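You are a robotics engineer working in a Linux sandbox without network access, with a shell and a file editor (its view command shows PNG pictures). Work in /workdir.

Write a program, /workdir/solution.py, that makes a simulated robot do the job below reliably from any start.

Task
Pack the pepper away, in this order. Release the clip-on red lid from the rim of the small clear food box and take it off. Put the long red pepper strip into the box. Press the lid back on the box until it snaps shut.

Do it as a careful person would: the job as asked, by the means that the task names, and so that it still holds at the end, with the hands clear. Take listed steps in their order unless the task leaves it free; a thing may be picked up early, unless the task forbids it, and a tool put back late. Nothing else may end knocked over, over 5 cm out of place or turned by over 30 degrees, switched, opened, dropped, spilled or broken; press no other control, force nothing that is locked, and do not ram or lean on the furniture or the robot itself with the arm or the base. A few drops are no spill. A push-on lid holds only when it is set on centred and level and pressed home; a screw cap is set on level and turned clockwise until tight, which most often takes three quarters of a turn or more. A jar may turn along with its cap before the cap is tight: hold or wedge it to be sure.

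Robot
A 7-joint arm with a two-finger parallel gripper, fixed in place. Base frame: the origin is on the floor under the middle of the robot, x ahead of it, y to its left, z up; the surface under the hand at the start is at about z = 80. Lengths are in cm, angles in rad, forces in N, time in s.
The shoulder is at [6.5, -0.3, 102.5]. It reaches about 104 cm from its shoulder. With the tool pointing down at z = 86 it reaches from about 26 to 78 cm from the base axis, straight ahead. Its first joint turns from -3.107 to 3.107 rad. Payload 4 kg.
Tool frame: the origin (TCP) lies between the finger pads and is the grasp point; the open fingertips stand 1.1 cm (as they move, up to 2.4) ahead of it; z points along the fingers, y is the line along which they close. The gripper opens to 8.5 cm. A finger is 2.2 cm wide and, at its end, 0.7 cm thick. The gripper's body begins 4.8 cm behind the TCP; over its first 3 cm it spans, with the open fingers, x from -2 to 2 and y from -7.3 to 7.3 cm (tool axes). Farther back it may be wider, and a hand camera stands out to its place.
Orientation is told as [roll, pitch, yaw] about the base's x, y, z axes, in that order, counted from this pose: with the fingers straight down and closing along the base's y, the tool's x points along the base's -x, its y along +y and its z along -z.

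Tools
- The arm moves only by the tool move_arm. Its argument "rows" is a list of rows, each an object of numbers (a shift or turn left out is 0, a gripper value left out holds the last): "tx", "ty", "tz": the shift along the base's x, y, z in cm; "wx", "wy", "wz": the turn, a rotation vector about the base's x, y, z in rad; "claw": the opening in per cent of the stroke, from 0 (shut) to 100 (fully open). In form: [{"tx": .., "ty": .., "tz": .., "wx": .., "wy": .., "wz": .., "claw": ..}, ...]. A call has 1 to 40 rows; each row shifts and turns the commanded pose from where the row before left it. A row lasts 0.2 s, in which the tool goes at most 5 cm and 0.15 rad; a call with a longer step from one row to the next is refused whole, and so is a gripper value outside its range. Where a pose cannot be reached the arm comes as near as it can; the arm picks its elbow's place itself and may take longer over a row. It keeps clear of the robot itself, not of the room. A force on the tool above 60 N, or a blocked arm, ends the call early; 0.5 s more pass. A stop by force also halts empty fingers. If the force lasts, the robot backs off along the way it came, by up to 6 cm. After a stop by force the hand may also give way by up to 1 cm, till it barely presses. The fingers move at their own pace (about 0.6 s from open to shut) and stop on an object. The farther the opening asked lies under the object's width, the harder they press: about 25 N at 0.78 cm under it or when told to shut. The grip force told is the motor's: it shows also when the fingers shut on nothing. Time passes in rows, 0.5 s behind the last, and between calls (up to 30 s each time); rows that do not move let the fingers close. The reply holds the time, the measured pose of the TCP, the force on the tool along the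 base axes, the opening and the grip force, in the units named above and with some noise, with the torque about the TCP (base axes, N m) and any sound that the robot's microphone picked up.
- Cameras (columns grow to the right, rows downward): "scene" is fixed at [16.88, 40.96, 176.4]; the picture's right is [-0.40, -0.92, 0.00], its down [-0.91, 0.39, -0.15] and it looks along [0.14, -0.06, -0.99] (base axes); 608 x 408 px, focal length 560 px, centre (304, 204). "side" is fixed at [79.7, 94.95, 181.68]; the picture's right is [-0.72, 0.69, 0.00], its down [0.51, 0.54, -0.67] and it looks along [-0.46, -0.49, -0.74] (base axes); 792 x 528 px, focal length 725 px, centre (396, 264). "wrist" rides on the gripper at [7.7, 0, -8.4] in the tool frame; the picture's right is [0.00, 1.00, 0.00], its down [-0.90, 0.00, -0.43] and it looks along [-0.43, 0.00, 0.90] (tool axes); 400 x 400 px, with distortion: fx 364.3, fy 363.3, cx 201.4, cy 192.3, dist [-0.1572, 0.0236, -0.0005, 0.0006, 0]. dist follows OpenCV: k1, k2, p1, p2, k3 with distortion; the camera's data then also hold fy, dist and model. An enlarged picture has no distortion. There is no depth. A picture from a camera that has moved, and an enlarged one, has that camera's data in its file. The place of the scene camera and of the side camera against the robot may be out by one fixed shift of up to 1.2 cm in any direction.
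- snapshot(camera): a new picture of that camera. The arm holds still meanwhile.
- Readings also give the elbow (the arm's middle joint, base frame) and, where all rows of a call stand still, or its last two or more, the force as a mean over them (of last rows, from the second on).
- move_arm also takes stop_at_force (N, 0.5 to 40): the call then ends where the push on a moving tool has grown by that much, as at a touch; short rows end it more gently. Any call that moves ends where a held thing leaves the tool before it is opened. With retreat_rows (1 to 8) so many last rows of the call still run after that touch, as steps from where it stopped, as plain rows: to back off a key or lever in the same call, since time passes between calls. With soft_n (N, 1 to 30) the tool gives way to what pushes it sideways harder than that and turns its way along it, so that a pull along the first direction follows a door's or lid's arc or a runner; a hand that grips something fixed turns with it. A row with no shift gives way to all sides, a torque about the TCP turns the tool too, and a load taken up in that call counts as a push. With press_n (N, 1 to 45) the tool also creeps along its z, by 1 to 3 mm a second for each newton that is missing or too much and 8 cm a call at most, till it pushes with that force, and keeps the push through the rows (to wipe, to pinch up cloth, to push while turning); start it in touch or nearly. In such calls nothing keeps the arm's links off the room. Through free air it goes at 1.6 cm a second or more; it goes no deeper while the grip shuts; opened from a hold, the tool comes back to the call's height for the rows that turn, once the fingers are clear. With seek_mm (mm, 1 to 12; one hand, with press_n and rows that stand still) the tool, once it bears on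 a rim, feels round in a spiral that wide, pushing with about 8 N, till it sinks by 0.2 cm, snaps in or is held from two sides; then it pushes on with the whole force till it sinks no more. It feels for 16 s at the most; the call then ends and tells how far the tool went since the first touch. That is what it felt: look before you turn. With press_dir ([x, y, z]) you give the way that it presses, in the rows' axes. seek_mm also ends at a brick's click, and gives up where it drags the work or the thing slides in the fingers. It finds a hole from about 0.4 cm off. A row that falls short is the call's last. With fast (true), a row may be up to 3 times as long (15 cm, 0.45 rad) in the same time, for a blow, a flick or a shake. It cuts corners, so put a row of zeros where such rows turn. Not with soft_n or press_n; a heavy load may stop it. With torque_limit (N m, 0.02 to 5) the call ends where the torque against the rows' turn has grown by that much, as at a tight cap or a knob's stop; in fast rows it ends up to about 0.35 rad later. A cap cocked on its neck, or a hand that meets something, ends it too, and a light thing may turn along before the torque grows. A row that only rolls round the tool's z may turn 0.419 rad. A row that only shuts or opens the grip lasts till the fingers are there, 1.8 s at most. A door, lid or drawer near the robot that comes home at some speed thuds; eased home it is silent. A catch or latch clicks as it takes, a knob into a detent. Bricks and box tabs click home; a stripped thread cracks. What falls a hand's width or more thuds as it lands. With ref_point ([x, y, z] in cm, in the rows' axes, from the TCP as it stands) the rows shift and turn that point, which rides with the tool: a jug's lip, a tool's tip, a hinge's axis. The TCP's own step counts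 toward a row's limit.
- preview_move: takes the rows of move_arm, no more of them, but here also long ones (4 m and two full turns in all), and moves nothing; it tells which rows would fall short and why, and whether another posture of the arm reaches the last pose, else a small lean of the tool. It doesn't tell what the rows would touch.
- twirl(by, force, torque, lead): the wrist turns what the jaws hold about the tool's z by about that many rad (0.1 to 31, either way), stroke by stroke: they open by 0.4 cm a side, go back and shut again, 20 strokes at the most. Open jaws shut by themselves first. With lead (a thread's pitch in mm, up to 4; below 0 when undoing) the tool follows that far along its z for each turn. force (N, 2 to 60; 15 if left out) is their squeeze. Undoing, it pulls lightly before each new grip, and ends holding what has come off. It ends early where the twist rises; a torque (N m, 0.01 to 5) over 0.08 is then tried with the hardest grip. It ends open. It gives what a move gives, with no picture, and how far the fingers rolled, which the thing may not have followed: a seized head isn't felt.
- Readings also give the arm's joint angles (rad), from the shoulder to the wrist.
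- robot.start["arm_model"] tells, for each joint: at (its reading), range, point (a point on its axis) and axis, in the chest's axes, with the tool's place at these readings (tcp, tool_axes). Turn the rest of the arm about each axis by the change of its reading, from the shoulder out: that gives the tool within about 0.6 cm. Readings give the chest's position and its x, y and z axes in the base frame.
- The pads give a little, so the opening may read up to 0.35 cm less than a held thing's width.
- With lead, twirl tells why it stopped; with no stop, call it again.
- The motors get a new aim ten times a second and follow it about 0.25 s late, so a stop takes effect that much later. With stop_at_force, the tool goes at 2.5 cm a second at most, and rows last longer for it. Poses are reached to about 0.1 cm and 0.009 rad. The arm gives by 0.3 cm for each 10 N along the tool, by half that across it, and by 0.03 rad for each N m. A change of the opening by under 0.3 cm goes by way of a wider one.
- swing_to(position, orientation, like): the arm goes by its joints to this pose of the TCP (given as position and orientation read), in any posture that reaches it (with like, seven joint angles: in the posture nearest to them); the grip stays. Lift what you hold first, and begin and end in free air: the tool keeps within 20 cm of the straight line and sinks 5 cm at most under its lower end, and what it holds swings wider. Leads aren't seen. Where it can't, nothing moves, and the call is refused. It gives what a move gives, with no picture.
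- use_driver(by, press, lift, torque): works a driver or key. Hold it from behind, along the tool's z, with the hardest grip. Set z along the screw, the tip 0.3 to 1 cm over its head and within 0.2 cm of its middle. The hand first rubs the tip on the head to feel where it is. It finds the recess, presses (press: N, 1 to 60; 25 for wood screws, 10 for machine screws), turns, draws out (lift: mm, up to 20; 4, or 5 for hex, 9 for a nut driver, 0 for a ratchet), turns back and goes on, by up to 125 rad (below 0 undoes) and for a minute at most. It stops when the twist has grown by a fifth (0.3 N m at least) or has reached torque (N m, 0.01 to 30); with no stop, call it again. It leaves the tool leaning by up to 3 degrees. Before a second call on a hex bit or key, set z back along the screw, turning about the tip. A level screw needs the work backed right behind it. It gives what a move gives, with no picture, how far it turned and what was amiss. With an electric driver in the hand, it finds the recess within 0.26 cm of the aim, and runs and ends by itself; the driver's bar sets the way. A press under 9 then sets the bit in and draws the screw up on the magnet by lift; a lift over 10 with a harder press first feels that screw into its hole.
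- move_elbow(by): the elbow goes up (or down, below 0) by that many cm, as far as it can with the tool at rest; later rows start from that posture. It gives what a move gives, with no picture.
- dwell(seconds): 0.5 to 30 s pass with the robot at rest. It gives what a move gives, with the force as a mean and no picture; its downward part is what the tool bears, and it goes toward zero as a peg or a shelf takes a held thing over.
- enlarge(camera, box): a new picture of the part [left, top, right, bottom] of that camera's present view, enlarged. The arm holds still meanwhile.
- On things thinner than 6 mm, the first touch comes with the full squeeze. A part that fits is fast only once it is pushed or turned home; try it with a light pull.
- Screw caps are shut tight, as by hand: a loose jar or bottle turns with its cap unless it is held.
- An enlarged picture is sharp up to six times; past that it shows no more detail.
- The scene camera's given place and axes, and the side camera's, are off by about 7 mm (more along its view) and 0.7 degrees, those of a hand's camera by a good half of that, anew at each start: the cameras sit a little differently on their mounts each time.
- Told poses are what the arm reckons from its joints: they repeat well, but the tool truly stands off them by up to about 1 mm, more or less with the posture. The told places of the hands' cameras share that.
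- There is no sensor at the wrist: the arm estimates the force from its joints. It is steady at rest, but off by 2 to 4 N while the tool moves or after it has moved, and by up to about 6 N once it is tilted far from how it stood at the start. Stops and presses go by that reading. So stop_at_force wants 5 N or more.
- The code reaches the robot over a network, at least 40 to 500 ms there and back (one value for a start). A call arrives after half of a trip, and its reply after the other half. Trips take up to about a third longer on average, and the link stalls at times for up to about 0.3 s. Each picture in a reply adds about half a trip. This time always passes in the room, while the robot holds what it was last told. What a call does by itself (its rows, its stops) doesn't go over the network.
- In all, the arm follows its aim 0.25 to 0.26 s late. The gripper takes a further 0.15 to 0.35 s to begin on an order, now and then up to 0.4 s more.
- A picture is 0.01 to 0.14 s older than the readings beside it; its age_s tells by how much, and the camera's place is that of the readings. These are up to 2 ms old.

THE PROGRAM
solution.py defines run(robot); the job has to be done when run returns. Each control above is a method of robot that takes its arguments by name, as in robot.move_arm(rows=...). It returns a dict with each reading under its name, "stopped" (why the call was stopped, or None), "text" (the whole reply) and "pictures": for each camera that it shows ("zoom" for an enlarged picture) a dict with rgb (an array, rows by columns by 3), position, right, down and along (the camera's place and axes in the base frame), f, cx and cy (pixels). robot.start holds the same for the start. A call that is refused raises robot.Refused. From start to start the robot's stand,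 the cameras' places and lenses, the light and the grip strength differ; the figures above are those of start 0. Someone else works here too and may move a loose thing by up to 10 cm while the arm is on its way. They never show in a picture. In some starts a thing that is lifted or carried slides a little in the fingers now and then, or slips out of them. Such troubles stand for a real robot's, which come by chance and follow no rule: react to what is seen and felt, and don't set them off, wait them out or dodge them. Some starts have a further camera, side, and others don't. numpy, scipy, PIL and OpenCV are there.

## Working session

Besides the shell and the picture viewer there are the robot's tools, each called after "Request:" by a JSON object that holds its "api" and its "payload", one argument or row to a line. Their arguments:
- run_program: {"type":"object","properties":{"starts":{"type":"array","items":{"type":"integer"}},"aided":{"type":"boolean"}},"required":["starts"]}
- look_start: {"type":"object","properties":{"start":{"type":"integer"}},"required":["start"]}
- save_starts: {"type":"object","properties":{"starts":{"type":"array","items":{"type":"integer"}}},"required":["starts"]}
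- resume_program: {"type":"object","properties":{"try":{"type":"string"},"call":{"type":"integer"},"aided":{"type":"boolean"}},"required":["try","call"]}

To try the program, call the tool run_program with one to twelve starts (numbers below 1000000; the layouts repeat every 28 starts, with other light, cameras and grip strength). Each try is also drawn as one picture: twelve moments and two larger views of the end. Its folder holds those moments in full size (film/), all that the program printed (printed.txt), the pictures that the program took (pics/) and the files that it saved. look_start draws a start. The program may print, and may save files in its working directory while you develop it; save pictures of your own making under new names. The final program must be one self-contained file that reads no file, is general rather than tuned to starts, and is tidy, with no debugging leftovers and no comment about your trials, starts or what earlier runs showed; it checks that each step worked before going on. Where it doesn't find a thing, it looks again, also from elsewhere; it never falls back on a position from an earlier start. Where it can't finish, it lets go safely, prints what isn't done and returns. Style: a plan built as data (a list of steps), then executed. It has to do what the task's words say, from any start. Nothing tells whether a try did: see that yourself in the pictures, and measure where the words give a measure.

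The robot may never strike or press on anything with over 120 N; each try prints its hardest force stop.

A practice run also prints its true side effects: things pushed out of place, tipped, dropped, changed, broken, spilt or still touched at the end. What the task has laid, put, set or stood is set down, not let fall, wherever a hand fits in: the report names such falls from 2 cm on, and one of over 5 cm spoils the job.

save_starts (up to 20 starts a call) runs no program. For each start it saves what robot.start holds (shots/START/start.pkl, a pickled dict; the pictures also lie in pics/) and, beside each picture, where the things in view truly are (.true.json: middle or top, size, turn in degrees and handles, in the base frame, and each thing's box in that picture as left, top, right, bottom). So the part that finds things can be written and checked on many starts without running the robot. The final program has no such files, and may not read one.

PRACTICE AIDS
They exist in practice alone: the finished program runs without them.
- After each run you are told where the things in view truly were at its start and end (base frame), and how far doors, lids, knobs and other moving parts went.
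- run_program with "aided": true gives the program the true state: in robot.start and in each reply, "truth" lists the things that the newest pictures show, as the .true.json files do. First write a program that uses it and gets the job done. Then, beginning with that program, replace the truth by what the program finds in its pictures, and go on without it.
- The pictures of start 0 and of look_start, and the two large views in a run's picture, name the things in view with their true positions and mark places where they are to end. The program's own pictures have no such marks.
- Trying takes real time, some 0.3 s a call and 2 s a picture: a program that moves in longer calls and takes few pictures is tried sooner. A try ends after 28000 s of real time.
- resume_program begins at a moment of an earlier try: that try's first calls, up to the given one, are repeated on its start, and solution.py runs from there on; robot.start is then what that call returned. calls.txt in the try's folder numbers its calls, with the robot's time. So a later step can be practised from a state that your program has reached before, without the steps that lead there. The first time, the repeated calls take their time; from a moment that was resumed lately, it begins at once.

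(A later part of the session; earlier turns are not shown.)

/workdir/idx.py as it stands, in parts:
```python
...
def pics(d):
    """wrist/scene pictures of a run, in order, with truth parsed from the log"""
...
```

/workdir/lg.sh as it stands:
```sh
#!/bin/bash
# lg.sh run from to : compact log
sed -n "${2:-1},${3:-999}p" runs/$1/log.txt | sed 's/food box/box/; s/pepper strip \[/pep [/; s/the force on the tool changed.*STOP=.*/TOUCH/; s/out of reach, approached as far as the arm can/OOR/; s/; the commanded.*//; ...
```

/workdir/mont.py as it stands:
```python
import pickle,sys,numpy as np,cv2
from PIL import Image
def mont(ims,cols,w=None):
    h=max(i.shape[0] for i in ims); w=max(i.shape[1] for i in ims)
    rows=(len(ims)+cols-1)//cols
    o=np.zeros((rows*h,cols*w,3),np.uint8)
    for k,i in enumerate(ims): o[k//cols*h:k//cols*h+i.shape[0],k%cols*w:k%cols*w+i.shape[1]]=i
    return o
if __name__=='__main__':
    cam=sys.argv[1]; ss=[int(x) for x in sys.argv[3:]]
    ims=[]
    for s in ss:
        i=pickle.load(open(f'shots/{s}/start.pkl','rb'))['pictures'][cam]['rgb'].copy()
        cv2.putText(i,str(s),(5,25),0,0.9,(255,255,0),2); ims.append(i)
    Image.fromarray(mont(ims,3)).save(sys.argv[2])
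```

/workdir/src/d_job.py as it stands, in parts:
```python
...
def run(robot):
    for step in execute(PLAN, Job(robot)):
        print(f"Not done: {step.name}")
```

Request:
{"api": "run_program", "payload": {
  "starts": [0,1,2,3,4,7,5,6,8,11,9,10],
  "aided": true
}}

```text
start 0: the program ran to its end; ended at 298 s after 138 calls; force stops 0; side effects: cup mince was pushed out of place; picture: runs/032_start0/film.png
truly, at the start (base frame, cm): food box middle [19.1, 50.2, 83.0], turned -45.0 degrees; pepper strip middle [50.9, 45.3, 81.2], turned -45.0 degrees; lid middle [19.1, 50.2, 85.9], turned -45.0 degrees; utensil drawer middle [31.6, 41.0, 70.2], slid to 0.0 (shut 0.0, open 33.0)
truly, at the end (base frame, cm): food box middle [17.5, 49.2, 83.0], turned -45.0 degrees; pepper strip middle [17.7, 49.1, 81.2], turned -48.0 degrees; lid middle [17.5, 49.2, 85.9], turned -45.0 degrees; minced chicken middle [38.2, 65.9, 82.2]; utensil drawer middle [31.6, 41.0, 70.2], slid to 0.0 (shut 0.0, open 33.0); mince cup middle [41.5, 66.4, 83.9], turned -26.0 degrees; chicken morsel middle [39.0, 70.2, 82.1]; stove knob middle [27.1, 79.4, 84.0], turned to 0.0 degrees (shut 0.0, open 170.0); gas can lever middle [22.9, 84.8, 85.4], slid to 0.0 (shut 0.0, open 2.4); chopping board middle [58.6, 44.7, 80.2], turned -45.0 degrees; starch cup middle [49.6, 75.4, 83.8], turned -46.0 degrees; carrot piece middle [59.4, 36.8, 81.8], turned -45.0 degrees
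truly, parts that move: utensil drawer slides from 0 (shut) to 330 (open) mm: 0 at the start, 0 to 0 on the way, 0 at the end; stove knob turns from 0 (shut) to 170 (open) degrees: 0 at the start, 0 to 0 on the way, 0 at the end; gas can lever slides from 0 (shut) to 24 (open) mm: 0 at the start, 0 to 0 on the way, 0 at the end; gas can cover turns from 0 (shut) to 108 (open) degrees: -0 at the start, -0 to -0 on the way, -0 at the end; kitchen timer dial turns from 0 (shut) to 355 (open) degrees: 0 at the start, 0 to 0 on the way, 0 at the end; linen drawer slides from 0 (shut) to 330 (open) mm: 0 at the start, 0 to 0 on the way, 0 at the end
FAULT {'putpep': ('box', 0, -12.5, 0, -1.57)}
INJECTED

start 1: the program ran to its end; ended at 1240 s after 848 calls; force stops 0; side effects: food box was pushed out of place; picture: runs/032_start1/film.png
truly, at the start (base frame, cm): food box middle [22.6, 53.7, 83.0], turned -45.0 degrees; pepper strip middle [54.5, 48.9, 81.2], turned -45.0 degrees; lid middle [22.6, 53.7, 85.9], turned -45.0 degrees
truly, at the end (base frame, cm): food box middle [19.5, 61.3, 83.0], turned -46.0 degrees; pepper strip middle [33.0, 44.1, 80.8], turned 37.0 degrees; lid middle [35.2, 34.3, 81.8], turned -45.0 degrees; carrot piece middle [62.9, 40.4, 81.8], turned -45.0 degrees; chopping board middle [62.1, 48.2, 80.2], turned -45.0 degrees; minced chicken middle [37.6, 66.2, 82.0]; mince cup middle [40.5, 66.6, 83.8], turned -27.0 degrees; chicken morsel middle [37.8, 70.7, 82.1]; kitchen timer dial middle [74.2, 21.2, 84.8], turned to 0.0 degrees (shut 0.0, open 355.0); kitchen timer middle [74.2, 21.2, 81.7], turned -35.0 degrees
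truly, parts that move: utensil drawer slides from 0 (shut) to 330 (open) mm: 0 at the start, 0 to 0 on the way, 0 at the end; stove knob turns from 0 (shut) to 170 (open) degrees: 0 at the start, 0 to 0 on the way, 0 at the end; gas can lever slides from 0 (shut) to 24 (open) mm: 0 at the start, 0 to 0 on the way, 0 at the end; gas can cover turns from 0 (shut) to 108 (open) degrees: -0 at the start, -0 to -0 on the way, -0 at the end; kitchen timer dial turns from 0 (shut) to 355 (open) degrees: 0 at the start, 0 to 0 on the way, 0 at the end; linen drawer slides from 0 (shut) to 330 (open) mm: 0 at the start, 0 to 0 on the way, 0 at the end
ke the lid off: the lid is nowhere to be seen
Trying to take the lid off: the lid is nowhere to be seen
Trying to take the lid off: the lid is nowhere to be seen
Trying to take the lid off: the lid is nowhere to be seen
Trying to take the lid off: the lid is nowhere to be seen
Trying to take the lid off: the lid is nowhere to be seen
Trying to take the lid off: the lid is nowhere to be seen
Trying to take the lid off: the lid is nowhere to be seen
Not done: take the lid off
Not done: put the pepper strip into the box
Not done: set the lid on the box
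Not done: press the lid until it snaps shut

start 2: the program ran to its end; ended at 223 s after 126 calls; force stops 0; side effects: none; picture: runs/032_start2/film.png
truly, at the start (base frame, cm): food box middle [15.5, 53.7, 83.0], turned -45.0 degrees; pepper strip middle [47.4, 48.8, 81.2], turned -45.0 degrees; lid middle [15.5, 53.7, 85.9], turned -45.0 degrees; utensil drawer middle [28.1, 44.5, 70.2], slid to 0.0 (shut 0.0, open 33.0)
truly, at the end (base frame, cm): food box middle [14.6, 53.6, 83.0], turned -45.0 degrees; pepper strip middle [14.8, 53.6, 81.2], turned -47.0 degrees; lid middle [14.6, 53.6, 85.9], turned -45.0 degrees; minced chicken middle [30.5, 66.2, 82.0]; mince cup middle [33.4, 66.6, 83.8], turned -27.0 degrees; chicken morsel middle [30.8, 70.7, 82.1]; utensil drawer middle [28.1, 44.5, 70.2], slid to 0.0 (shut 0.0, open 33.0); stove knob middle [23.5, 83.0, 84.0], turned to 0.0 degrees (shut 0.0, open 170.0); starch cup middle [42.5, 75.9, 83.8], turned -54.0 degrees; gas can lever middle [19.4, 88.3, 85.4], slid to 0.0 (shut 0.0, open 2.4); chopping board middle [55.1, 48.2, 80.2], turned -45.0 degrees; carrot piece middle [55.8, 40.4, 81.8], turned -45.0 degrees
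truly, parts that move: utensil drawer slides from 0 (shut) to 330 (open) mm: 0 at the start, 0 to 0 on the way, 0 at the end; stove knob turns from 0 (shut) to 170 (open) degrees: 0 at the start, 0 to 0 on the way, 0 at the end; gas can lever slides from 0 (shut) to 24 (open) mm: 0 at the start, 0 to 0 on the way, 0 at the end; cutlery drawer slides from 0 (shut) to 330 (open) mm: 0 at the start, 0 to 0 on the way, 0 at the end; gas can cover turns from 0 (shut) to 108 (open) degrees: -0 at the start, -0 to -0 on the way, -0 at the end
FAULT {'putpep': ('lid', 0, 0, 0.2)}
INJECTED

start 3: the program ran to its end; ended at 323 s after 167 calls; force stops 0; side effects: none; picture: runs/032_start3/film.png
truly, at the start (base frame, cm): food box middle [44.0, 27.0, 83.0], turned -90.0 degrees; pepper strip middle [63.1, 1.0, 81.2], turned -90.0 degrees; kitchen timer dial middle [57.5, -32.5, 84.8], turned to 0.0 degrees (shut 0.0, open 355.0); carrot piece middle [63.0, -11.0, 81.8], turned -90.0 degrees; kitchen timer middle [57.5, -32.5, 81.7], turned -80.0 degrees; chopping board middle [68.0, -4.9, 80.2], turned -90.0 degrees
truly, at the end (base frame, cm): food box middle [43.5, 27.3, 83.0], turned -91.0 degrees; pepper strip middle [43.8, 27.1, 81.2], turned 90.0 degrees; lid middle [43.5, 27.3, 86.1], turned -91.0 degrees; minced chicken middle [66.6, 23.8, 82.2]; mince cup middle [68.9, 21.2, 83.8], turned -81.0 degrees; chicken morsel middle [70.4, 25.9, 82.1]; utensil drawer middle [46.3, 11.6, 70.2], slid to 0.0 (shut 0.0, open 33.0); stove knob middle [70.3, 42.0, 84.0], turned to 0.0 degrees (shut 0.0, open 170.0); gas can lever middle [71.2, 48.7, 85.4], slid to 0.0 (shut 0.0, open 2.4); starch cup middle [81.5, 23.8, 83.8], turned -96.0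 degrees; chopping board middle [68.0, -4.9, 80.2], turned -90.0 degrees; carrot piece middle [63.0, -11.0, 81.8], turned -90.0 degrees
truly, parts that move: kitchen timer dial turns from 0 (shut) to 355 (open) degrees: 0 at the start, 0 to 0 on the way, 0 at the end; stove knob turns from 0 (shut) to 170 (open) degrees: 0 at the start, 0 to 0 on the way, 0 at the end; gas can lever slides from 0 (shut) to 24 (open) mm: 0 at the start, 0 to 0 on the way, 0 at the end; utensil drawer slides from 0 (shut) to 330 (open) mm: 0 at the start, 0 to 0 on the way, 0 at the end; gas can cover turns from 0 (shut) to 108 (open) degrees: -0 at the start, -0 to -0 on the way, -0 at the end; linen drawer slides from 0 (shut) to 330 (open) mm: 0 at the start, 0 to 0 on the way, 0 at the end
FAULT {'putpep': ('box', 0, -10, 0.8)}
INJECTED
Trying to put the pepper strip into the box: the fingers missed the pepper strip
Trying to put the pepper strip into the box: the fingers missed the pepper strip

start 4: the program ran to its end; ended at 462 s after 310 calls; force stops 0; side effects: none; picture: runs/032_start4/film.png
truly, at the start (base frame, cm): food box middle [19.1, 50.2, 83.0], turned -45.0 degrees; pepper strip middle [50.9, 45.3, 81.2], turned -45.0 degrees; lid middle [19.1, 50.2, 85.9], turned -45.0 degrees
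truly, at the end (base frame, cm): food box middle [19.0, 50.5, 83.0], turned -45.0 degrees; pepper strip middle [25.6, 33.4, 83.1], turned -148.0 degrees; lid middle [28.8, 29.9, 81.8], turned -43.0 degrees; utensil drawer middle [31.6, 41.0, 70.2], slid to 0.0 (shut 0.0, open 33.0); minced chicken middle [34.1, 62.7, 82.0]; mince cup middle [36.9, 63.1, 83.8], turned -27.0 degrees; carrot piece middle [59.4, 36.8, 81.8], turned -45.0 degrees; chicken morsel middle [34.3, 67.1, 82.1]; chopping board middle [58.6, 44.7, 80.2], turned -45.0 degrees; starch cup middle [46.1, 72.4, 83.8], turned -54.0 degrees
truly, parts that move: stove knob turns from 0 (shut) to 170 (open) degrees: 0 at the start, 0 to 0 on the way, 0 at the end; gas can lever slides from 0 (shut) to 24 (open) mm: 0 at the start, 0 to 0 on the way, 0 at the end; utensil drawer slides from 0 (shut) to 330 (open) mm: 0 at the start, 0 to 0 on the way, 0 at the end; gas can cover turns from 0 (shut) to 108 (open) degrees: -0 at the start, -0 to -0 on the way, -0 at the end; kitchen timer dial turns from 0 (shut) to 355 (open) degrees: 0 at the start, 0 to 0 on the way, 0 at the end; cutlery drawer slides from 0 (shut) to 330 (open) mm: 0 at the start, 0 to 0 on the way, 0 at the end
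ox: the pepper strip is no longer where it was
Trying to put the pepper strip into the box: the pepper strip is nowhere to be seen
Trying to put the pepper strip into the box: the pepper strip is nowhere to be seen
Trying to put the pepper strip into the box: the pepper strip is no longer where it was
Trying to put the pepper strip into the box: the pepper strip is no longer where it was
Trying to put the pepper strip into the box: the pepper strip is no longer where it was
Not done: put the pepper strip into the box
Not done: set the lid on the box
Not done: press the lid until it snaps shut

start 7: the program ran to its end; ended at 1564 s after 820 calls; force stops 0; side effects: none; picture: runs/032_start7/film.png
truly, at the start (base frame, cm): food box middle [44.0, 27.0, 83.0], turned -90.0 degrees; pepper strip middle [63.1, 1.0, 81.2], turned -90.0 degrees; lid middle [44.0, 27.0, 85.9], turned -90.0 degrees; minced chicken middle [63.4, 25.2, 82.0]; mince cup middle [65.7, 23.4, 83.8], turned -72.0 degrees; chicken morsel middle [66.7, 28.2, 82.1]; utensil drawer middle [46.3, 11.6, 70.2], slid to 0.0 (shut 0.0, open 33.0); carrot piece middle [63.0, -11.0, 81.8], turned -90.0 degrees; chopping board middle [68.0, -4.9, 80.2], turned -90.0 degrees; starch cup middle [78.8, 23.6, 83.8], turned -99.0 degrees
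truly, at the end (base frame, cm): food box middle [44.1, 27.3, 83.0], turned -90.0 degrees; pepper strip middle [45.3, 11.6, 81.3], turned 155.0 degrees; lid middle [39.6, 4.3, 81.8], turned -89.0 degrees; utensil drawer middle [46.3, 11.6, 70.2], slid to 0.0 (shut 0.0, open 33.0); carrot piece middle [63.0, -11.0, 81.8], turned -90.0 degrees; chopping board middle [68.0, -4.9, 80.2], turned -90.0 degrees; minced chicken middle [63.4, 25.2, 82.0]; mince cup middle [65.7, 23.4, 83.8], turned -72.0 degrees; kitchen timer dial middle [57.5, -32.5, 84.8], turned to 0.0 degrees (shut 0.0, open 355.0); chicken morsel middle [66.7, 28.2, 82.1]; kitchen timer middle [57.5, -32.5, 81.7], turned -80.0 degrees; linen drawer middle [46.3, -34.3, 70.2], slid to 0.0 (shut 0.0, open 33.0)
truly, parts that move: utensil drawer slides from 0 (shut) to 330 (open) mm: 0 at the start, 0 to 0 on the way, 0 at the end; stove knob turns from 0 (shut) to 170 (open) degrees: 0 at the start, 0 to 0 on the way, 0 at the end; gas can lever slides from 0 (shut) to 24 (open) mm: 0 at the start, 0 to 0 on the way, 0 at the end; gas can cover turns from 0 (shut) to 108 (open) degrees: -0 at the start, -0 to -0 on the way, -0 at the end; kitchen timer dial turns from 0 (shut) to 355 (open) degrees: 0 at the start, 0 to 0 on the way, 0 at the end; linen drawer slides from 0 (shut) to 330 (open) mm: 0 at the start, 0 to 0 on the way, 0 at the end
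ke the lid off: the lid is nowhere to be seen
Trying to take the lid off: the lid is nowhere to be seen
Trying to take the lid off: the lid is nowhere to be seen
Trying to take the lid off: the lid is nowhere to be seen
Trying to take the lid off: the lid is nowhere to be seen
Trying to take the lid off: the lid is nowhere to be seen
Trying to take the lid off: the lid is nowhere to be seen
Trying to take the lid off: the lid is nowhere to be seen
Not done: take the lid off
Not done: put the pepper strip into the box
Not done: set the lid on the box
Not done: press the lid until it snaps shut

start 5: the program ran to its end; ended at 284 s after 183 calls; force stops 0; side effects: none; picture: runs/032_start5/film.png
truly, at the start (base frame, cm): food box middle [22.6, 53.7, 83.0], turned -45.0 degrees; pepper strip middle [54.5, 48.9, 81.2], turned -45.0 degrees; kitchen timer dial middle [74.2, 21.2, 84.8], turned to 0.0 degrees (shut 0.0, open 355.0); carrot piece middle [62.9, 40.4, 81.8], turned -45.0 degrees; kitchen timer middle [74.2, 21.2, 81.7], turned -35.0 degrees
truly, at the end (base frame, cm): food box middle [22.1, 53.6, 83.0], turned -43.0 degrees; pepper strip middle [22.1, 53.7, 81.2], turned -45.0 degrees; lid middle [22.1, 53.6, 85.9], turned -43.0 degrees; minced chicken middle [37.6, 66.2, 82.0]; mince cup middle [40.5, 66.6, 83.8], turned -27.0 degrees; chicken morsel middle [37.8, 70.7, 82.1]; utensil drawer middle [35.1, 44.5, 70.2], slid to 0.0 (shut 0.0, open 33.0); stove knob middle [30.6, 83.0, 84.0], turned to 0.0 degrees (shut 0.0, open 170.0); starch cup middle [49.6, 75.9, 83.8], turned -54.0 degrees; gas can lever middle [26.4, 88.3, 85.4], slid to 0.0 (shut 0.0, open 2.4); chopping board middle [62.1, 48.2, 80.2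], turned -45.0 degrees; carrot piece middle [62.9, 40.4, 81.8], turned -45.0 degrees
truly, parts that move: kitchen timer dial turns from 0 (shut) to 355 (open) degrees: 0 at the start, 0 to 0 on the way, 0 at the end; stove knob turns from 0 (shut) to 170 (open) degrees: 0 at the start, 0 to 0 on the way, 0 at the end; gas can lever slides from 0 (shut) to 24 (open) mm: 0 at the start, 0 to 0 on the way, 0 at the end; utensil drawer slides from 0 (shut) to 330 (open) mm: 0 at the start, 0 to 0 on the way, 0 at the end; gas can cover turns from 0 (shut) to 108 (open) degrees: -0 at the start, -0 to -0 on the way, -0 at the end; linen drawer slides from 0 (shut) to 330 (open) mm: 0 at the start, 0 to 0 on the way, 0 at the end
FAULT {'putlid': (0, 3, 0.2, 82)}
Trying to set the lid on the box: injected

start 6: the program ran to its end; ended at 298 s after 173 calls; force stops 0; side effects: none; picture: runs/032_start6/film.png
truly, at the start (base frame, cm): food box middle [15.5, 53.7, 83.0], turned -45.0 degrees; pepper strip middle [47.4, 48.8, 81.2], turned -45.0 degrees; carrot piece middle [55.8, 40.4, 81.8], turned -45.0 degrees; kitchen timer dial middle [67.2, 21.2, 84.8], turned to 0.0 degrees (shut 0.0, open 355.0); kitchen timer middle [67.2, 21.2, 81.7], turned -35.0 degrees; chopping board middle [55.1, 48.2, 80.2], turned -45.0 degrees; salt shaker middle [78.8, 37.2, 84.4], turned -45.0 degrees; linen drawer middle [60.5, 12.1, 70.2], slid to 0.0 (shut 0.0, open 33.0)
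truly, at the end (base frame, cm): food box middle [14.8, 53.6, 83.0], turned -45.0 degrees; pepper strip middle [14.8, 53.5, 81.2], turned -48.0 degrees; lid middle [14.8, 53.6, 85.9], turned -45.0 degrees; minced chicken middle [30.5, 66.2, 82.0]; mince cup middle [33.4, 66.6, 83.8], turned -27.0 degrees; chicken morsel middle [30.8, 70.7, 82.1]; utensil drawer middle [28.1, 44.5, 70.2], slid to 0.0 (shut 0.0, open 33.0); stove knob middle [23.5, 83.0, 84.0], turned to 0.0 degrees (shut 0.0, open 170.0); starch cup middle [42.5, 75.9, 83.8], turned -54.0 degrees; chopping board middle [55.1, 48.2, 80.2], turned -45.0 degrees; carrot piece middle [55.8, 40.4, 81.8], turned -45.0 degrees
truly, parts that move: kitchen timer dial turns from 0 (shut) to 355 (open) degrees: 0 at the start, 0 to 0 on the way, 0 at the end; linen drawer slides from 0 (shut) to 330 (open) mm: 0 at the start, 0 to 0 on the way, 0 at the end; stove knob turns from 0 (shut) to 170 (open) degrees: 0 at the start, 0 to 0 on the way, 0 at the end; utensil drawer slides from 0 (shut) to 330 (open) mm: 0 at the start, 0 to 0 on the way, 0 at the end; gas can cover turns from 0 (shut) to 108 (open) degrees: -0 at the start, -0 to -0 on the way, -0 at the end; cutlery drawer slides from 0 (shut) to 330 (open) mm: 0 at the start, 0 to 0 on the way, 0 at the end
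FAULT {'putlid': (-6, 0, 0, 82)}
Trying to set the lid on the box: injected

start 8: the program ran to its end; ended at 271 s after 160 calls; force stops 0; side effects: none; picture: runs/032_start8/film.png
truly, at the start (base frame, cm): food box middle [19.1, 50.2, 83.0], turned -45.0 degrees; pepper strip middle [51.0, 45.3, 81.2], turned -45.0 degrees; lid middle [19.1, 50.2, 85.9], turned -45.0 degrees
truly, at the end (base frame, cm): food box middle [18.3, 50.0, 83.0], turned -46.0 degrees; pepper strip middle [18.4, 49.9, 81.2], turned -46.0 degrees; lid middle [18.3, 50.0, 85.9], turned -46.0 degrees; minced chicken middle [34.1, 62.7, 82.0]; mince cup middle [37.0, 63.1, 83.8], turned -27.0 degrees; chicken morsel middle [34.3, 67.1, 82.1]; utensil drawer middle [31.6, 41.0, 70.2], slid to 0.0 (shut 0.0, open 33.0); stove knob middle [27.1, 79.4, 84.0], turned to 0.0 degrees (shut 0.0, open 170.0); starch cup middle [46.1, 72.4, 83.8], turned -54.0 degrees; gas can lever middle [22.9, 84.8, 85.4], slid to 0.0 (shut 0.0, open 2.4); chopping board middle [58.6, 44.6, 80.2], turned -45.0 degrees; carrot piece middle [59.4, 36.8, 81.8], turned -45.0 degrees
truly, parts that move: stove knob turns from 0 (shut) to 170 (open) degrees: 0 at the start, 0 to 0 on the way, 0 at the end; utensil drawer slides from 0 (shut) to 330 (open) mm: 0 at the start, 0 to 0 on the way, 0 at the end; gas can lever slides from 0 (shut) to 24 (open) mm: 0 at the start, 0 to 0 on the way, 0 at the end; gas can cover turns from 0 (shut) to 108 (open) degrees: -0 at the start, -0 to -0 on the way, -0 at the end; kitchen timer dial turns from 0 (shut) to 355 (open) degrees: 0 at the start, 0 to 0 on the way, 0 at the end; linen drawer slides from 0 (shut) to 330 (open) mm: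 0 at the start, 0 to 0 on the way, 0 at the end
FAULT {'putlid': (0, 7.5, 0, 86)}
Trying to set the lid on the box: injected

start 11: the program ran to its end; ended at 274 s after 167 calls; force stops 0; side effects: none; picture: runs/032_start11/film.png
truly, at the start (base frame, cm): food box middle [44.0, 27.0, 83.0], turned -90.0 degrees; pepper strip middle [63.1, 1.0, 81.2], turned -90.0 degrees; kitchen timer dial middle [57.5, -32.5, 84.8], turned to 0.0 degrees (shut 0.0, open 355.0); carrot piece middle [63.0, -11.0, 81.8], turned -90.0 degrees; kitchen timer middle [57.5, -32.5, 81.7], turned -80.0 degrees; chopping board middle [68.0, -4.9, 80.2], turned -90.0 degrees; salt shaker middle [77.0, -29.5, 84.4], turned -90.0 degrees
truly, at the end (base frame, cm): food box middle [43.3, 27.6, 83.0], turned -91.0 degrees; pepper strip middle [43.2, 27.3, 81.2], turned -90.0 degrees; lid middle [43.3, 27.6, 85.9], turned -90.0 degrees; minced chicken middle [63.7, 26.1, 82.0]; mince cup middle [66.0, 24.4, 83.8], turned -73.0 degrees; chicken morsel middle [67.0, 29.0, 82.1]; stove knob middle [70.3, 42.0, 84.0], turned to 0.0 degrees (shut 0.0, open 170.0); starch cup middle [78.8, 23.6, 83.8], turned -99.0 degrees; gas can lever middle [71.1, 48.7, 85.4], slid to 0.0 (shut 0.0, open 2.4); chopping board middle [68.0, -4.9, 80.2], turned -90.0 degrees; carrot piece middle [63.0, -11.0, 81.8], turned -90.0 degrees
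truly, parts that move: kitchen timer dial turns from 0 (shut) to 355 (open) degrees: 0 at the start, 0 to 0 on the way, 0 at the end; stove knob turns from 0 (shut) to 170 (open) degrees: 0 at the start, 0 to 0 on the way, 0 at the end; gas can lever slides from 0 (shut) to 24 (open) mm: 0 at the start, 0 to 0 on the way, 0 at the end; gas can cover turns from 0 (shut) to 108 (open) degrees: -0 at the start, -0 to -0 on the way, -0 at the end
FAULT {'putlid': (0, -7.5, 0.1, 86)}
Trying to set the lid on the box: injected

start 9: the program ran to its end; ended at 377 s after 249 calls; force stops 0; side effects: none; picture: runs/032_start9/film.png
truly, at the start (base frame, cm): food box middle [22.6, 53.7, 83.0], turned -45.0 degrees; pepper strip middle [54.5, 48.8, 81.2], turned -45.0 degrees; lid middle [22.6, 53.7, 85.9], turned -45.0 degrees
truly, at the end (base frame, cm): food box middle [22.4, 54.0, 83.0], turned -44.0 degrees; pepper strip middle [22.5, 53.9, 81.2], turned -46.0 degrees; lid middle [29.9, 46.5, 85.0], turned -40.0 degrees; carrot piece middle [62.9, 40.3, 81.8], turned -45.0 degrees; minced chicken middle [37.6, 66.2, 82.0]; chopping board middle [62.2, 48.2, 80.2], turned -45.0 degrees; mince cup middle [40.5, 66.6, 83.8], turned -27.0 degrees; chicken morsel middle [37.9, 70.6, 82.1]; starch cup middle [49.6, 75.9, 83.8], turned -54.0 degrees; kitchen timer dial middle [74.2, 21.2, 84.8], turned to 0.0 degrees (shut 0.0, open 355.0); kitchen timer middle [74.2, 21.2, 81.7], turned -35.0 degrees; stove knob middle [30.6, 83.0, 84.0], turned to 0.0 degrees (shut 0.0, open 170.0)
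truly, parts that move: stove knob turns from 0 (shut) to 170 (open) degrees: 0 at the start, 0 to 0 on the way, 0 at the end; gas can lever slides from 0 (shut) to 24 (open) mm: 0 at the start, 0 to 0 on the way, 0 at the end; utensil drawer slides from 0 (shut) to 330 (open) mm: 0 at the start, 0 to 0 on the way, 0 at the end; gas can cover turns from 0 (shut) to 108 (open) degrees: -0 at the start, -0 to -0 on the way, -0 at the end; kitchen timer dial turns from 0 (shut) to 355 (open) degrees: 0 at the start, 0 to 0 on the way, 0 at the end
d off: something is in the hand's way
Trying to take the lid off: something is in the hand's way
Trying to take the lid off: something is in the hand's way
Trying to take the lid off: something is in the hand's way
Trying to take the lid off: something is in the hand's way
Trying to take the lid off: the hand cannot reach its place
Trying to take the lid off: something is in the hand's way
Trying to take the lid off: something is in the hand's way
Not done: take the lid off
Not done: put the pepper strip into the box
Not done: set the lid on the box
Not done: press the lid until it snaps shut

start 10: the program ran to its end; ended at 326 s after 209 calls; force stops 0; side effects: none; picture: runs/032_start10/film.png
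truly, at the start (base frame, cm): food box middle [15.5, 53.7, 83.0], turned -45.0 degrees; pepper strip middle [47.4, 48.8, 81.2], turned -45.0 degrees; lid middle [15.5, 53.7, 85.9], turned -45.0 degrees; utensil drawer middle [28.1, 44.5, 70.2], slid to 0.0 (shut 0.0, open 33.0)
truly, at the end (base frame, cm): food box middle [15.4, 54.0, 83.0], turned -45.0 degrees; pepper strip middle [15.3, 54.0, 81.2], turned -48.0 degrees; lid middle [15.8, 63.3, 83.8], turned -29.0 degrees; minced chicken middle [30.5, 66.2, 82.0]; mince cup middle [33.4, 66.6, 83.8], turned -27.0 degrees; chicken morsel middle [30.8, 70.7, 82.1]; stove knob middle [23.5, 83.0, 84.0], turned to 0.0 degrees (shut 0.0, open 170.0); starch cup middle [42.5, 75.9, 83.8], turned -54.0 degrees; gas can lever middle [19.4, 88.3, 85.4], slid to 0.0 (shut 0.0, open 2.4); utensil drawer middle [28.1, 44.5, 70.2], slid to 0.0 (shut 0.0, open 33.0); gas can cover middle [33.5, 91.6, 86.7], turned to -0.0 degrees (shut 0.0, open 108.0); butane can middle [33.2, 92.4, 84.4], turned -45.0 degrees; chopping board middle [55.1, 48.2, 80.2], turned -45.0 degrees; cutlery drawer middle [-4.4, 77.0, 70.2], slid to 0.0 (shut 0.0, open 33.0); enamel pot middle [15.1, 102.8, 94.0], turned 177.0 degrees; portable gas stove middle [25.2, 98.8, 85.2], turned -45.0 degrees
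truly, parts that move: utensil drawer slides from 0 (shut) to 330 (open) mm: 0 at the start, 0 to 0 on the way, 0 at the end; stove knob turns from 0 (shut) to 170 (open) degrees: 0 at the start, 0 to 0 on the way, 0 at the end; gas can lever slides from 0 (shut) to 24 (open) mm: 0 at the start, 0 to 0 on the way, 0 at the end; gas can cover turns from 0 (shut) to 108 (open) degrees: -0 at the start, -0 to -0 on the way, -0 at the end; cutlery drawer slides from 0 (shut) to 330 (open) mm: 0 at the start, 0 to 0 on the way, 0 at the end; kitchen timer dial turns from 0 (shut) to 355 (open) degrees: 0 at the start, 0 to 0 on the way, 0 at the end; linen drawer slides from 0 (shut) to 330 (open) mm: 0 at the start, 0 to 0 on the way, 0 at the end
the hand cannot reach its place
Trying to take the lid off: the hand cannot reach its place
Trying to take the lid off: the hand cannot reach its place
Trying to take the lid off: the hand cannot reach its place
Trying to take the lid off: the hand cannot reach its place
Trying to take the lid off: the hand cannot reach its place
Trying to take the lid off: the hand cannot reach its place
Trying to take the lid off: the hand cannot reach its place
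Not done: take the lid off
Not done: put the pepper strip into the box
Not done: set the lid on the box
Not done: press the lid until it snaps shut
```

```bash
cd /workdir && cat idx.py show.py; for s in 1 7 4 9 10; do echo "== $s"; grep -n "INJECTED\|injected" runs/032_start$s/log.txt; done; n=$(grep -n INJECTED runs/032_start7/log.txt | cut -d: -f1); ./lg.sh 032_start7 $((n-14)) $((n+16)) 150;  n=$(grep -n INJECTED runs/032_start1/log.txt | cut -d: -f1); ./lg.sh 032_start1 $((n-14)) $((n+16)) 150
```

```text
import glob,re,json,os,cv2,numpy as np
def pics(d):
    """wrist/scene pictures of a run, in order, with truth parsed from the log"""
    L=[l for l in open(d+'/log.txt') if re.match(r'  #\d+ (wrist|scene|side) ',l)]
    F=[f for f in sorted(glob.glob(d+'/pics/*.png')) if not os.path.basename(f).startswith('000_')]
    out=[]
    for l,f in zip(L,F):
        c=json.load(open(f[:-4]+'.json'))
        for k in('position','right','down','along'): c[k]=np.array(c[k])
        c['rgb']=cv2.imread(f)[:,:,::-1].copy(); c['file']=f; c['n']=int(l.split()[0][1:]); c['cam']=l.split()[1]
        c['T']={m[0]:(np.array(eval(m[1])),float(m[2]),float(m[3])) for m in re.findall(r'(food box|pepper strip|lid) (\[[^]]*\]) y(\S+) t(\S+)',l)}
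        out.append(c)
    assert len(L)==len(F),(d,len(L),len(F))
    return out
import sys,glob
from mont import *
# show.py out cols scale files...
out,cols,sc=sys.argv[1],int(sys.argv[2]),float(sys.argv[3])
ims=[]
for f in sys.argv[4:]:
    i=np.array(Image.open(f).convert('RGB'))
    if sc>10: i=cv2.resize(i,None,fx=sc/i.shape[1],fy=sc/i.shape[1],interpolation=cv2.INTER_AREA if sc<i.shape[1] else cv2.INTER_CUBIC)
    elif sc!=1: i=cv2.resize(i,None,fx=sc,fy=sc,interpolation=cv2.INTER_AREA if sc<1 else cv2.INTER_CUBIC)
    i=np.ascontiguousarray(i); cv2.putText(i,f.split('/')[-1][:-4],(4,14),0,0.5,(0,0,255),1); ims.append(i)
Image.fromarray(mont(ims,cols)).save(out)
== 1
114:INJECTED
== 7
== 4
103:INJECTED
== 9
131:Trying to set the lid on the box: injected
== 10
134:Trying to set the lid on the box: injected
  #74 wrist box [22.4,54.0,83.0] y-45.0 t0 | pep [32.6,44.3,80.8] y40.0 t14 | lid [35.1,34.4,81.8] y-45.0 t0
  #75 t=139 n26 p[32.08,44.92,90.0] o[-0.0,0.35,2.34] F[-1,2,-1] w0.0/25.5 j[1.5,0.8,0.5,1.4,-0.0,1.2,-1.9]  
  #76 t=142 n11 p[32.06,44.89,85.4] o[0.0,0.35,2.35] F[-1,2,1] w0.0/25.9 j[1.5,0.8,0.5,1.4,-0.1,1.1,-1.9]  
  #77 t=146 n15 p[32.09,44.98,83.89] o[0.0,0.35,2.35] F[-3,2,1] w0.0/25.0 j[1.5,0.8,0.5,1.4,-0.1,1.1,-1.9] stopped in row 14: TOUCH
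  #78 t=149 n16 p[28.84,48.54,82.61] o[0.0,0.36,2.35] F[3,-4,10] w0.0/26.3 j[1.6,0.9,0.5,1.3,-0.1,1.1,-2.0]  
  #79 t=151 n8 p[28.39,48.75,92.98] o[0.0,0.35,2.35] F[-1,2,-2] w0.0/25.9 j[1.6,0.8,0.5,1.2,-0.0,1.4,-1.9]  
  #80 t=160 n40 p[24.63,51.66,100.13] o[0.0,0.44,-0.81] F[-1,0,-2] w0.0/26.0 j[0.6,0.6,-0.6,1.4,-0.1,1.1,1.2]  
  #81 t=161 n3 p[24.63,51.67,100.13] o[0.0,0.45,-0.79] F[-1,-1,-1] w0.0/26.1 j[0.6,0.6,-0.6,1.4,-0.1,1.1,1.2]  
  #82 t=163 move_elbow p[24.61,51.66,100.13] o[0.0,0.44,-0.79] F[0,-1,-1] w0.0/25.7 j[0.9,0.5,-0.2,1.4,-0.4,1.1,1.5] OOR: row 1 
  #83 wrist box [19.5,61.3,83.0] y-46.0 t0 | pep [32.8,44.2,80.8] y38.0 t26 | lid [35.1,34.4,81.8] y-45.0 t0
    > fit_box [19.52,61.35,86.1,2.34,0.0,0.0] 0.55
  #84 t=165 n4 p[21.84,59.03,100.08] o[-0.0,0.44,-0.79] F[-1,0,-2] w0.0/25.6 j[1.0,0.7,-0.2,1.2,-0.3,1.2,1.3]  
  #85 wrist box [19.5,61.3,83.0] y-46.0 t0 | pep [32.8,44.2,80.8] y38.0 t26 | lid [35.1,34.4,81.8] y-45.0 t0
    > fit_box [19.44,61.35,86.1,2.34,0.0,0.0] 0.56
INJECTED
  #86 t=170 n17 p[27.12,45.69,95.25] o[-0.0,0.44,-2.0] F[-1,1,0] w0.0/26.1 j[1.3,0.3,0.3,2.0,-0.2,0.5,0.2]  
  #87 wrist box [19.5,61.3,83.0] y-46.0 t0 | pep [32.8,44.2,80.8] y38.0 t26 | lid [35.1,34.4,81.8] y-45.0 t0
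  #88 t=172 n4 p[31.27,41.28,95.24] o[-0.0,0.44,-2.1] F[-1,2,0] w0.0/26.9 j[1.2,0.3,0.3,2.0,-0.2,0.5,0.2]  
  #89 wrist box [19.5,61.3,83.0] y-46.0 t0 | pep [32.8,44.2,80.8] y38.0 t26 | lid [35.1,34.4,81.8] y-45.0 t0
  #90 t=180 n37 p[33.02,45.11,89.94] o[0.0,0.35,1.44] F[0,0,-2] w0.0/26.1 j[1.4,1.0,0.8,1.0,-0.5,1.7,-2.4]  
  #91 t=182 move_elbow p[33.02,45.1,89.94] o[0.0,0.35,1.44] F[-1,0,-2] w0.0/25.6 j[1.2,0.9,0.2,1.0,-0.0,1.6,-2.7] OOR: row 1 
  #92 t=185 n10 p[33.05,45.09,85.38] o[0.0,0.35,1.44] F[-1,2,-1] w0.0/25.9 j[1.2,0.9,0.2,1.1,-0.0,1.5,-2.7]  
  #93 t=188 n15 p[33.0,45.21,84.14] o[-0.0,0.34,1.44] F[-1,2,0] w0.0/25.5 j[1.2,0.9,0.2,1.1,-0.0,1.4,-2.7] stopped in row 13: TOUCH
  #94 t=192 n16 p[33.82,50.16,82.66] o[-0.0,0.36,1.43] F[-4,-6,12] w0.0/26.0 j[1.2,1.1,0.2,0.8,-0.0,1.6,-2.8]  
  #95 t=194 n8 p[33.65,50.36,93.05] o[-0.01,0.35,1.43] F[0,1,-3] w0.0/25.5 j[1.2,1.0,0.2,0.6,-0.0,1.8,-2.8]  
  #96 t=202 n38 p[32.24,47.33,95.18] o[0.0,0.44,-2.06] F[-2,1,1] w0.0/25.5 j[0.7,0.4,-0.5,1.8,0.4,0.5,-0.4]  
  #97 wrist box [19.5,61.3,83.0] y-46.0 t0 | pep [32.9,44.4,80.8] y38.0 t1 | lid [35.1,34.4,81.8] y-45.0 t0
  #98 t=205 n8 p[32.04,47.32,115.02] o[0.0,0.44,-2.06] F[-1,1,0] w0.0/25.3 j[0.6,0.3,-0.6,1.3,0.2,1.1,-0.2]  
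  #99 t=207 move_elbow p[32.1,47.28,115.02] o[0.0,0.44,-2.06] F[-1,2,-1] w0.0/25.6 j[1.0,0.2,-0.1,1.4,0.0,1.1,-0.0] OOR: row 1 
  #100 wrist box [19.5,61.3,83.0] y-46.0 t0 | pep [32.9,44.4,80.8] y38.0 t1 | lid [35.1,34.4,81.8] y-45.0 t0
  #101 scene box [19.5,61.3,83.0] y-46.0 t0 | pep [32.9,44.4,80.8] y38.0 t1 | lid [35.1,34.4,81.8] y-45.0 t0sed: invalid option -- '1'
Usage: sed [OPTION]... {script-only-if-no-other-script} [input-file]...

  -n, --quiet, --silent
                 suppress automatic printing of pattern space
      --debug
                 annotate program execution
  -e script, --expression=script
                 add the script to the commands to be executed
  -f script-file, --file=script-file
                 add the contents of script-file to the commands to be executed
  --follow-symlinks
                 follow symlinks when processing in place
  -i[SUFFIX], --in-place[=SUFFIX]
                 edit files in place (makes backup if SUFFIX supplied)
  -l N, --line-length=N
                 specify the desired line-wrap length for the 'l' command
  --posix
                 disable all GNU extensions.
  -E, -r, --regexp-extended
                 use extended regular expressions in the script
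                 (for portability use POSIX -E).
  -s, --separate
                 consider files as separate rather than as a single,
                 continuous long stream.
      --sandbox
                 operate in sandbox mode (disable e/r/w commands).
  -u, --unbuffered
                 load minimal amounts of data from the input files and flush
                 the output buffers more often
  -z, --null-data
                 separate lines by NUL characters
      --help     display this help and exit
      --version  output version information and exit

If no -e, --expression, -f, or --file option is given, then the first
non-option argument is taken as the sed script to interpret.  All
remaining arguments are names of input files; if no input files are
specified, then the standard input is read.

GNU sed home page: <https://www.gnu.org/software/sed/>.
General help using GNU software: <https://www.gnu.org/gethelp/>.
```

```bash
cd /workdir && python3 - <<'EOF'
from idx import *
import subprocess
sel=[]
def at(run,ns):
    P=pics('runs/'+run)
    for n in ns:
        p=[p for p in P if p['n']>=n and p['cam']=='wrist'][0]; sel.append(p['file']); print(run,p['n'],p['file'][-14:],p['T'])
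at('032_start1',[74,89,97])
at('032_start7',[74,90])
at('032_start4',[75,80,84])
at('032_start9',[100])
at('032_start10',[100])
at('032_start3',[75,85])
subprocess.run(['python3','show.py','t.png','4','330']+sel)
EOF
./lg.sh 032_start7 85 112 150
```

```text
032_start1 74 /094_wrist.png {'food box': (array([22.4, 54. , 83. ]), -45.0, 0.0), 'pepper strip': (array([32.6, 44.3, 80.8]), 40.0, 14.0), 'lid': (array([35.1, 34.4, 81.8]), -45.0, 0.0)}
032_start1 89 /113_wrist.png {'food box': (array([19.5, 61.3, 83. ]), -46.0, 0.0), 'pepper strip': (array([32.8, 44.2, 80.8]), 38.0, 26.0), 'lid': (array([35.1, 34.4, 81.8]), -45.0, 0.0)}
032_start1 97 /124_wrist.png {'food box': (array([19.5, 61.3, 83. ]), -46.0, 0.0), 'pepper strip': (array([32.9, 44.4, 80.8]), 38.0, 1.0), 'lid': (array([35.1, 34.4, 81.8]), -45.0, 0.0)}
032_start7 74 /098_wrist.png {'food box': (array([44.1, 27.3, 83. ]), -90.0, 0.0), 'pepper strip': (array([45.3, 11.6, 81.3]), 155.0, 98.0), 'lid': (array([39.6,  4.3, 81.8]), -89.0, 0.0)}
032_start7 92 /116_wrist.png {'food box': (array([44.1, 27.3, 83. ]), -90.0, 0.0), 'pepper strip': (array([45.3, 11.6, 81.3]), 155.0, 98.0), 'lid': (array([39.6,  4.3, 81.8]), -89.0, 0.0)}
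032_start4 75 /096_wrist.png {'food box': (array([19. , 50.5, 83. ]), -45.0, 0.0), 'pepper strip': (array([26.3, 32.4, 83.1]), -153.0, 30.0), 'lid': (array([28.5, 30.4, 81.8]), -45.0, 0.0)}
032_start4 93 /118_wrist.png {'food box': (array([19. , 50.5, 83. ]), -45.0, 0.0), 'pepper strip': (array([25.6, 33.4, 83.1]), -148.0, 174.0), 'lid': (array([28.8, 29.9, 81.8]), -43.0, 0.0)}
032_start4 93 /118_wrist.png {'food box': (array([19. , 50.5, 83. ]), -45.0, 0.0), 'pepper strip': (array([25.6, 33.4, 83.1]), -148.0, 174.0), 'lid': (array([28.8, 29.9, 81.8]), -43.0, 0.0)}
032_start9 101 /124_wrist.png {'food box': (array([22.4, 54. , 83. ]), -44.0, 0.0), 'pepper strip': (array([22.5, 53.9, 81.2]), -46.0, 14.0), 'lid': (array([29.9, 46.5, 85. ]), -40.0, 22.0)}
032_start10 101 /126_wrist.png {'food box': (array([15.4, 54. , 83. ]), -45.0, 0.0), 'pepper strip': (array([15.3, 54. , 81.2]), -48.0, 14.0), 'lid': (array([15.8, 63.3, 83.8]), -29.0, 40.0)}
032_start3 76 /098_wrist.png {'food box': (array([44.2, 27.3, 83. ]), -91.0, 0.0), 'pepper strip': (array([54.7, 26.6, 80.8]), 135.0, 0.0), 'lid': (array([40.9,  4.9, 81.8]), -91.0, 0.0)}
032_start3 90 /114_wrist.png {'food box': (array([44.2, 27.3, 83. ]), -91.0, 0.0), 'pepper strip': (array([55.4, 27.2, 80.8]), 137.0, 155.0), 'lid': (array([40.9,  4.9, 81.8]), -91.0, 0.0)}
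  #59 t=134 n23 p[62.9,0.16,88.65] o[0.0,0.3,-1.5] F[-1,0,-1] w4.17/0.1 j[-0.3,0.8,-0.3,1.2,-0.1,1.2,1.8]  
  #60 wrist box [44.1,27.3,83.0] y-90.0 t0 | pep [63.1,1.0,81.2] y-90.0 t1 | lid [39.8,4.7,81.8] y-90.0 t0
  #61 t=138 n11 p[63.04,0.22,84.08] o[0.0,0.3,-1.49] F[0,-1,-1] w4.17/0.0 j[-0.3,0.9,-0.3,1.3,-0.1,1.1,1.8]  
  #62 t=141 n15 p[63.09,0.2,82.87] o[-0.0,0.3,-1.5] F[-1,0,1] w4.17/0.1 j[-0.3,0.9,-0.3,1.3,-0.1,1.1,1.8] stopped in row 12: TOUCH
  #63 t=143 n3 p[62.91,0.21,83.13] o[0.0,0.3,-1.49] F[-1,-1,-1] w4.17/0.1 j[-0.3,0.9,-0.3,1.3,-0.1,1.1,1.8]  
  #64 t=145 n3 p[62.9,0.19,83.19] o[0.0,0.3,-1.49] F[-1,-1,-1] w2.88/0.1 j[-0.3,0.9,-0.3,1.3,-0.1,1.1,1.8]  
  #65 t=147 n3 p[62.91,0.19,83.2] o[0.0,0.3,-1.49] F[-1,-1,-1] w2.55/0.0 j[-0.3,0.9,-0.3,1.3,-0.1,1.1,1.8]  
  #66 t=148 n3 p[62.91,0.19,83.2] o[0.0,0.3,-1.49] F[-1,-1,-1] w2.37/2.1 j[-0.3,0.9,-0.3,1.3,-0.1,1.1,1.8]  
  #67 t=150 n3 p[62.91,0.19,83.21] o[0.0,0.3,-1.49] F[-1,-2,-1] w2.25/17.6 j[-0.3,0.9,-0.3,1.3,-0.1,1.1,1.8]  
  #68 t=153 n9 p[62.94,0.2,93.04] o[0.0,0.3,-1.49] F[0,0,0] w2.25/17.6 j[-0.3,0.8,-0.3,1.2,-0.1,1.3,1.7]  
  #69 t=159 n23 p[43.98,11.2,93.03] o[0.0,0.3,-3.14] F[0,-1,2] w2.25/17.4 j[0.5,0.2,0.2,2.1,0.1,0.6,-0.5]  
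  #70 t=164 n27 p[44.02,11.19,85.32] o[0.0,0.3,3.13] F[0,0,1] w2.25/17.6 j[0.5,0.4,0.2,2.2,0.1,0.3,-0.5] stopped in row 21: TOUCH
  #71 t=166 n3 p[44.03,11.2,85.33] o[0.0,0.3,3.13] F[0,0,1] w2.73/0.1 j[0.5,0.4,0.2,2.2,0.1,0.3,-0.5]  
  #72 t=169 n8 p[44.0,11.26,93.65] o[0.0,0.3,3.13] F[1,0,0] w2.73/0.1 j[0.5,0.2,0.2,2.1,0.1,0.6,-0.5]  
  #73 t=171 n6 p[40.85,10.2,95.26] o[0.0,0.45,-2.84] F[0,0,0] w2.73/0.1 j[0.4,-0.0,0.1,2.3,-0.0,0.4,0.1]  
  #74 wrist box [44.1,27.3,83.0] y-90.0 t0 | pep [45.3,11.6,81.3] y155.0 t98 | lid [39.6,4.3,81.8] y-89.0 t0
  #75 t=174 n8 p[43.48,11.14,114.96] o[0.0,0.44,-2.85] F[0,0,0] w2.73/0.1 j[0.4,-0.1,0.1,1.7,0.0,1.1,-0.0]  
  #76 wrist box [44.1,27.3,83.0] y-90.0 t0 | pep [45.3,11.6,81.3] y155.0 t98 | lid [39.6,4.3,81.8] y-89.0 t0
  #77 scene box [44.1,27.3,83.0] y-90.0 t0 | pep [45.3,11.6,81.3] y155.0 t98 | lid [39.6,4.3,81.8] y-89.0 t0
  #78 side box [44.1,27.3,83.0] y-90.0 t0 | pep [45.3,11.6,81.3] y155.0 t98 | lid [39.6,4.3,81.8] y-89.0 t0
  #79 t=180 n8 p[33.5,27.35,114.95] o[0.0,0.44,-2.34] F[1,0,2] w2.73/0.2 j[0.6,-0.1,-0.1,1.7,-0.1,1.1,0.1]  
  #80 wrist box [44.1,27.3,83.0] y-90.0 t0 | pep [45.3,11.6,81.3] y155.0 t98 | lid [39.6,4.3,81.8] y-89.0 t0
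  #81 scene box [44.1,27.3,83.0] y-90.0 t0 | pep [45.3,11.6,81.3] y155.0 t98 | lid [39.6,4.3,81.8] y-89.0 t0
  #82 side box [44.1,27.3,83.0] y-90.0 t0 | pep [45.3,11.6,81.3] y155.0 t98 | lid [39.6,4.3,81.8] y-89.0 t0
  #83 t=186 n15 p[44.37,-8.07,114.98] o[-0.0,0.44,2.93] F[-1,1,1] w2.73/0.1 j[0.2,-0.2,0.3,1.8,0.1,1.1,-0.1]  
  #84 wrist box [44.1,27.3,83.0] y-90.0 t0 | pep [45.3,11.6,81.3] y155.0 t98 | lid [39.6,4.3,81.8] y-89.0 t0
  #85 scene box [44.1,27.3,83.0] y-90.0 t0 | pep [45.3,11.6,81.3] y155.0 t98 | lid [39.6,4.3,81.8] y-89.0 t0
  #86 side box [44.1,27.3,83.0] y-90.0 t0 | pep [45.3,11.6,81.3] y155.0 t98 | lid [39.6,4.3,81.8] y-89.0 t0
```

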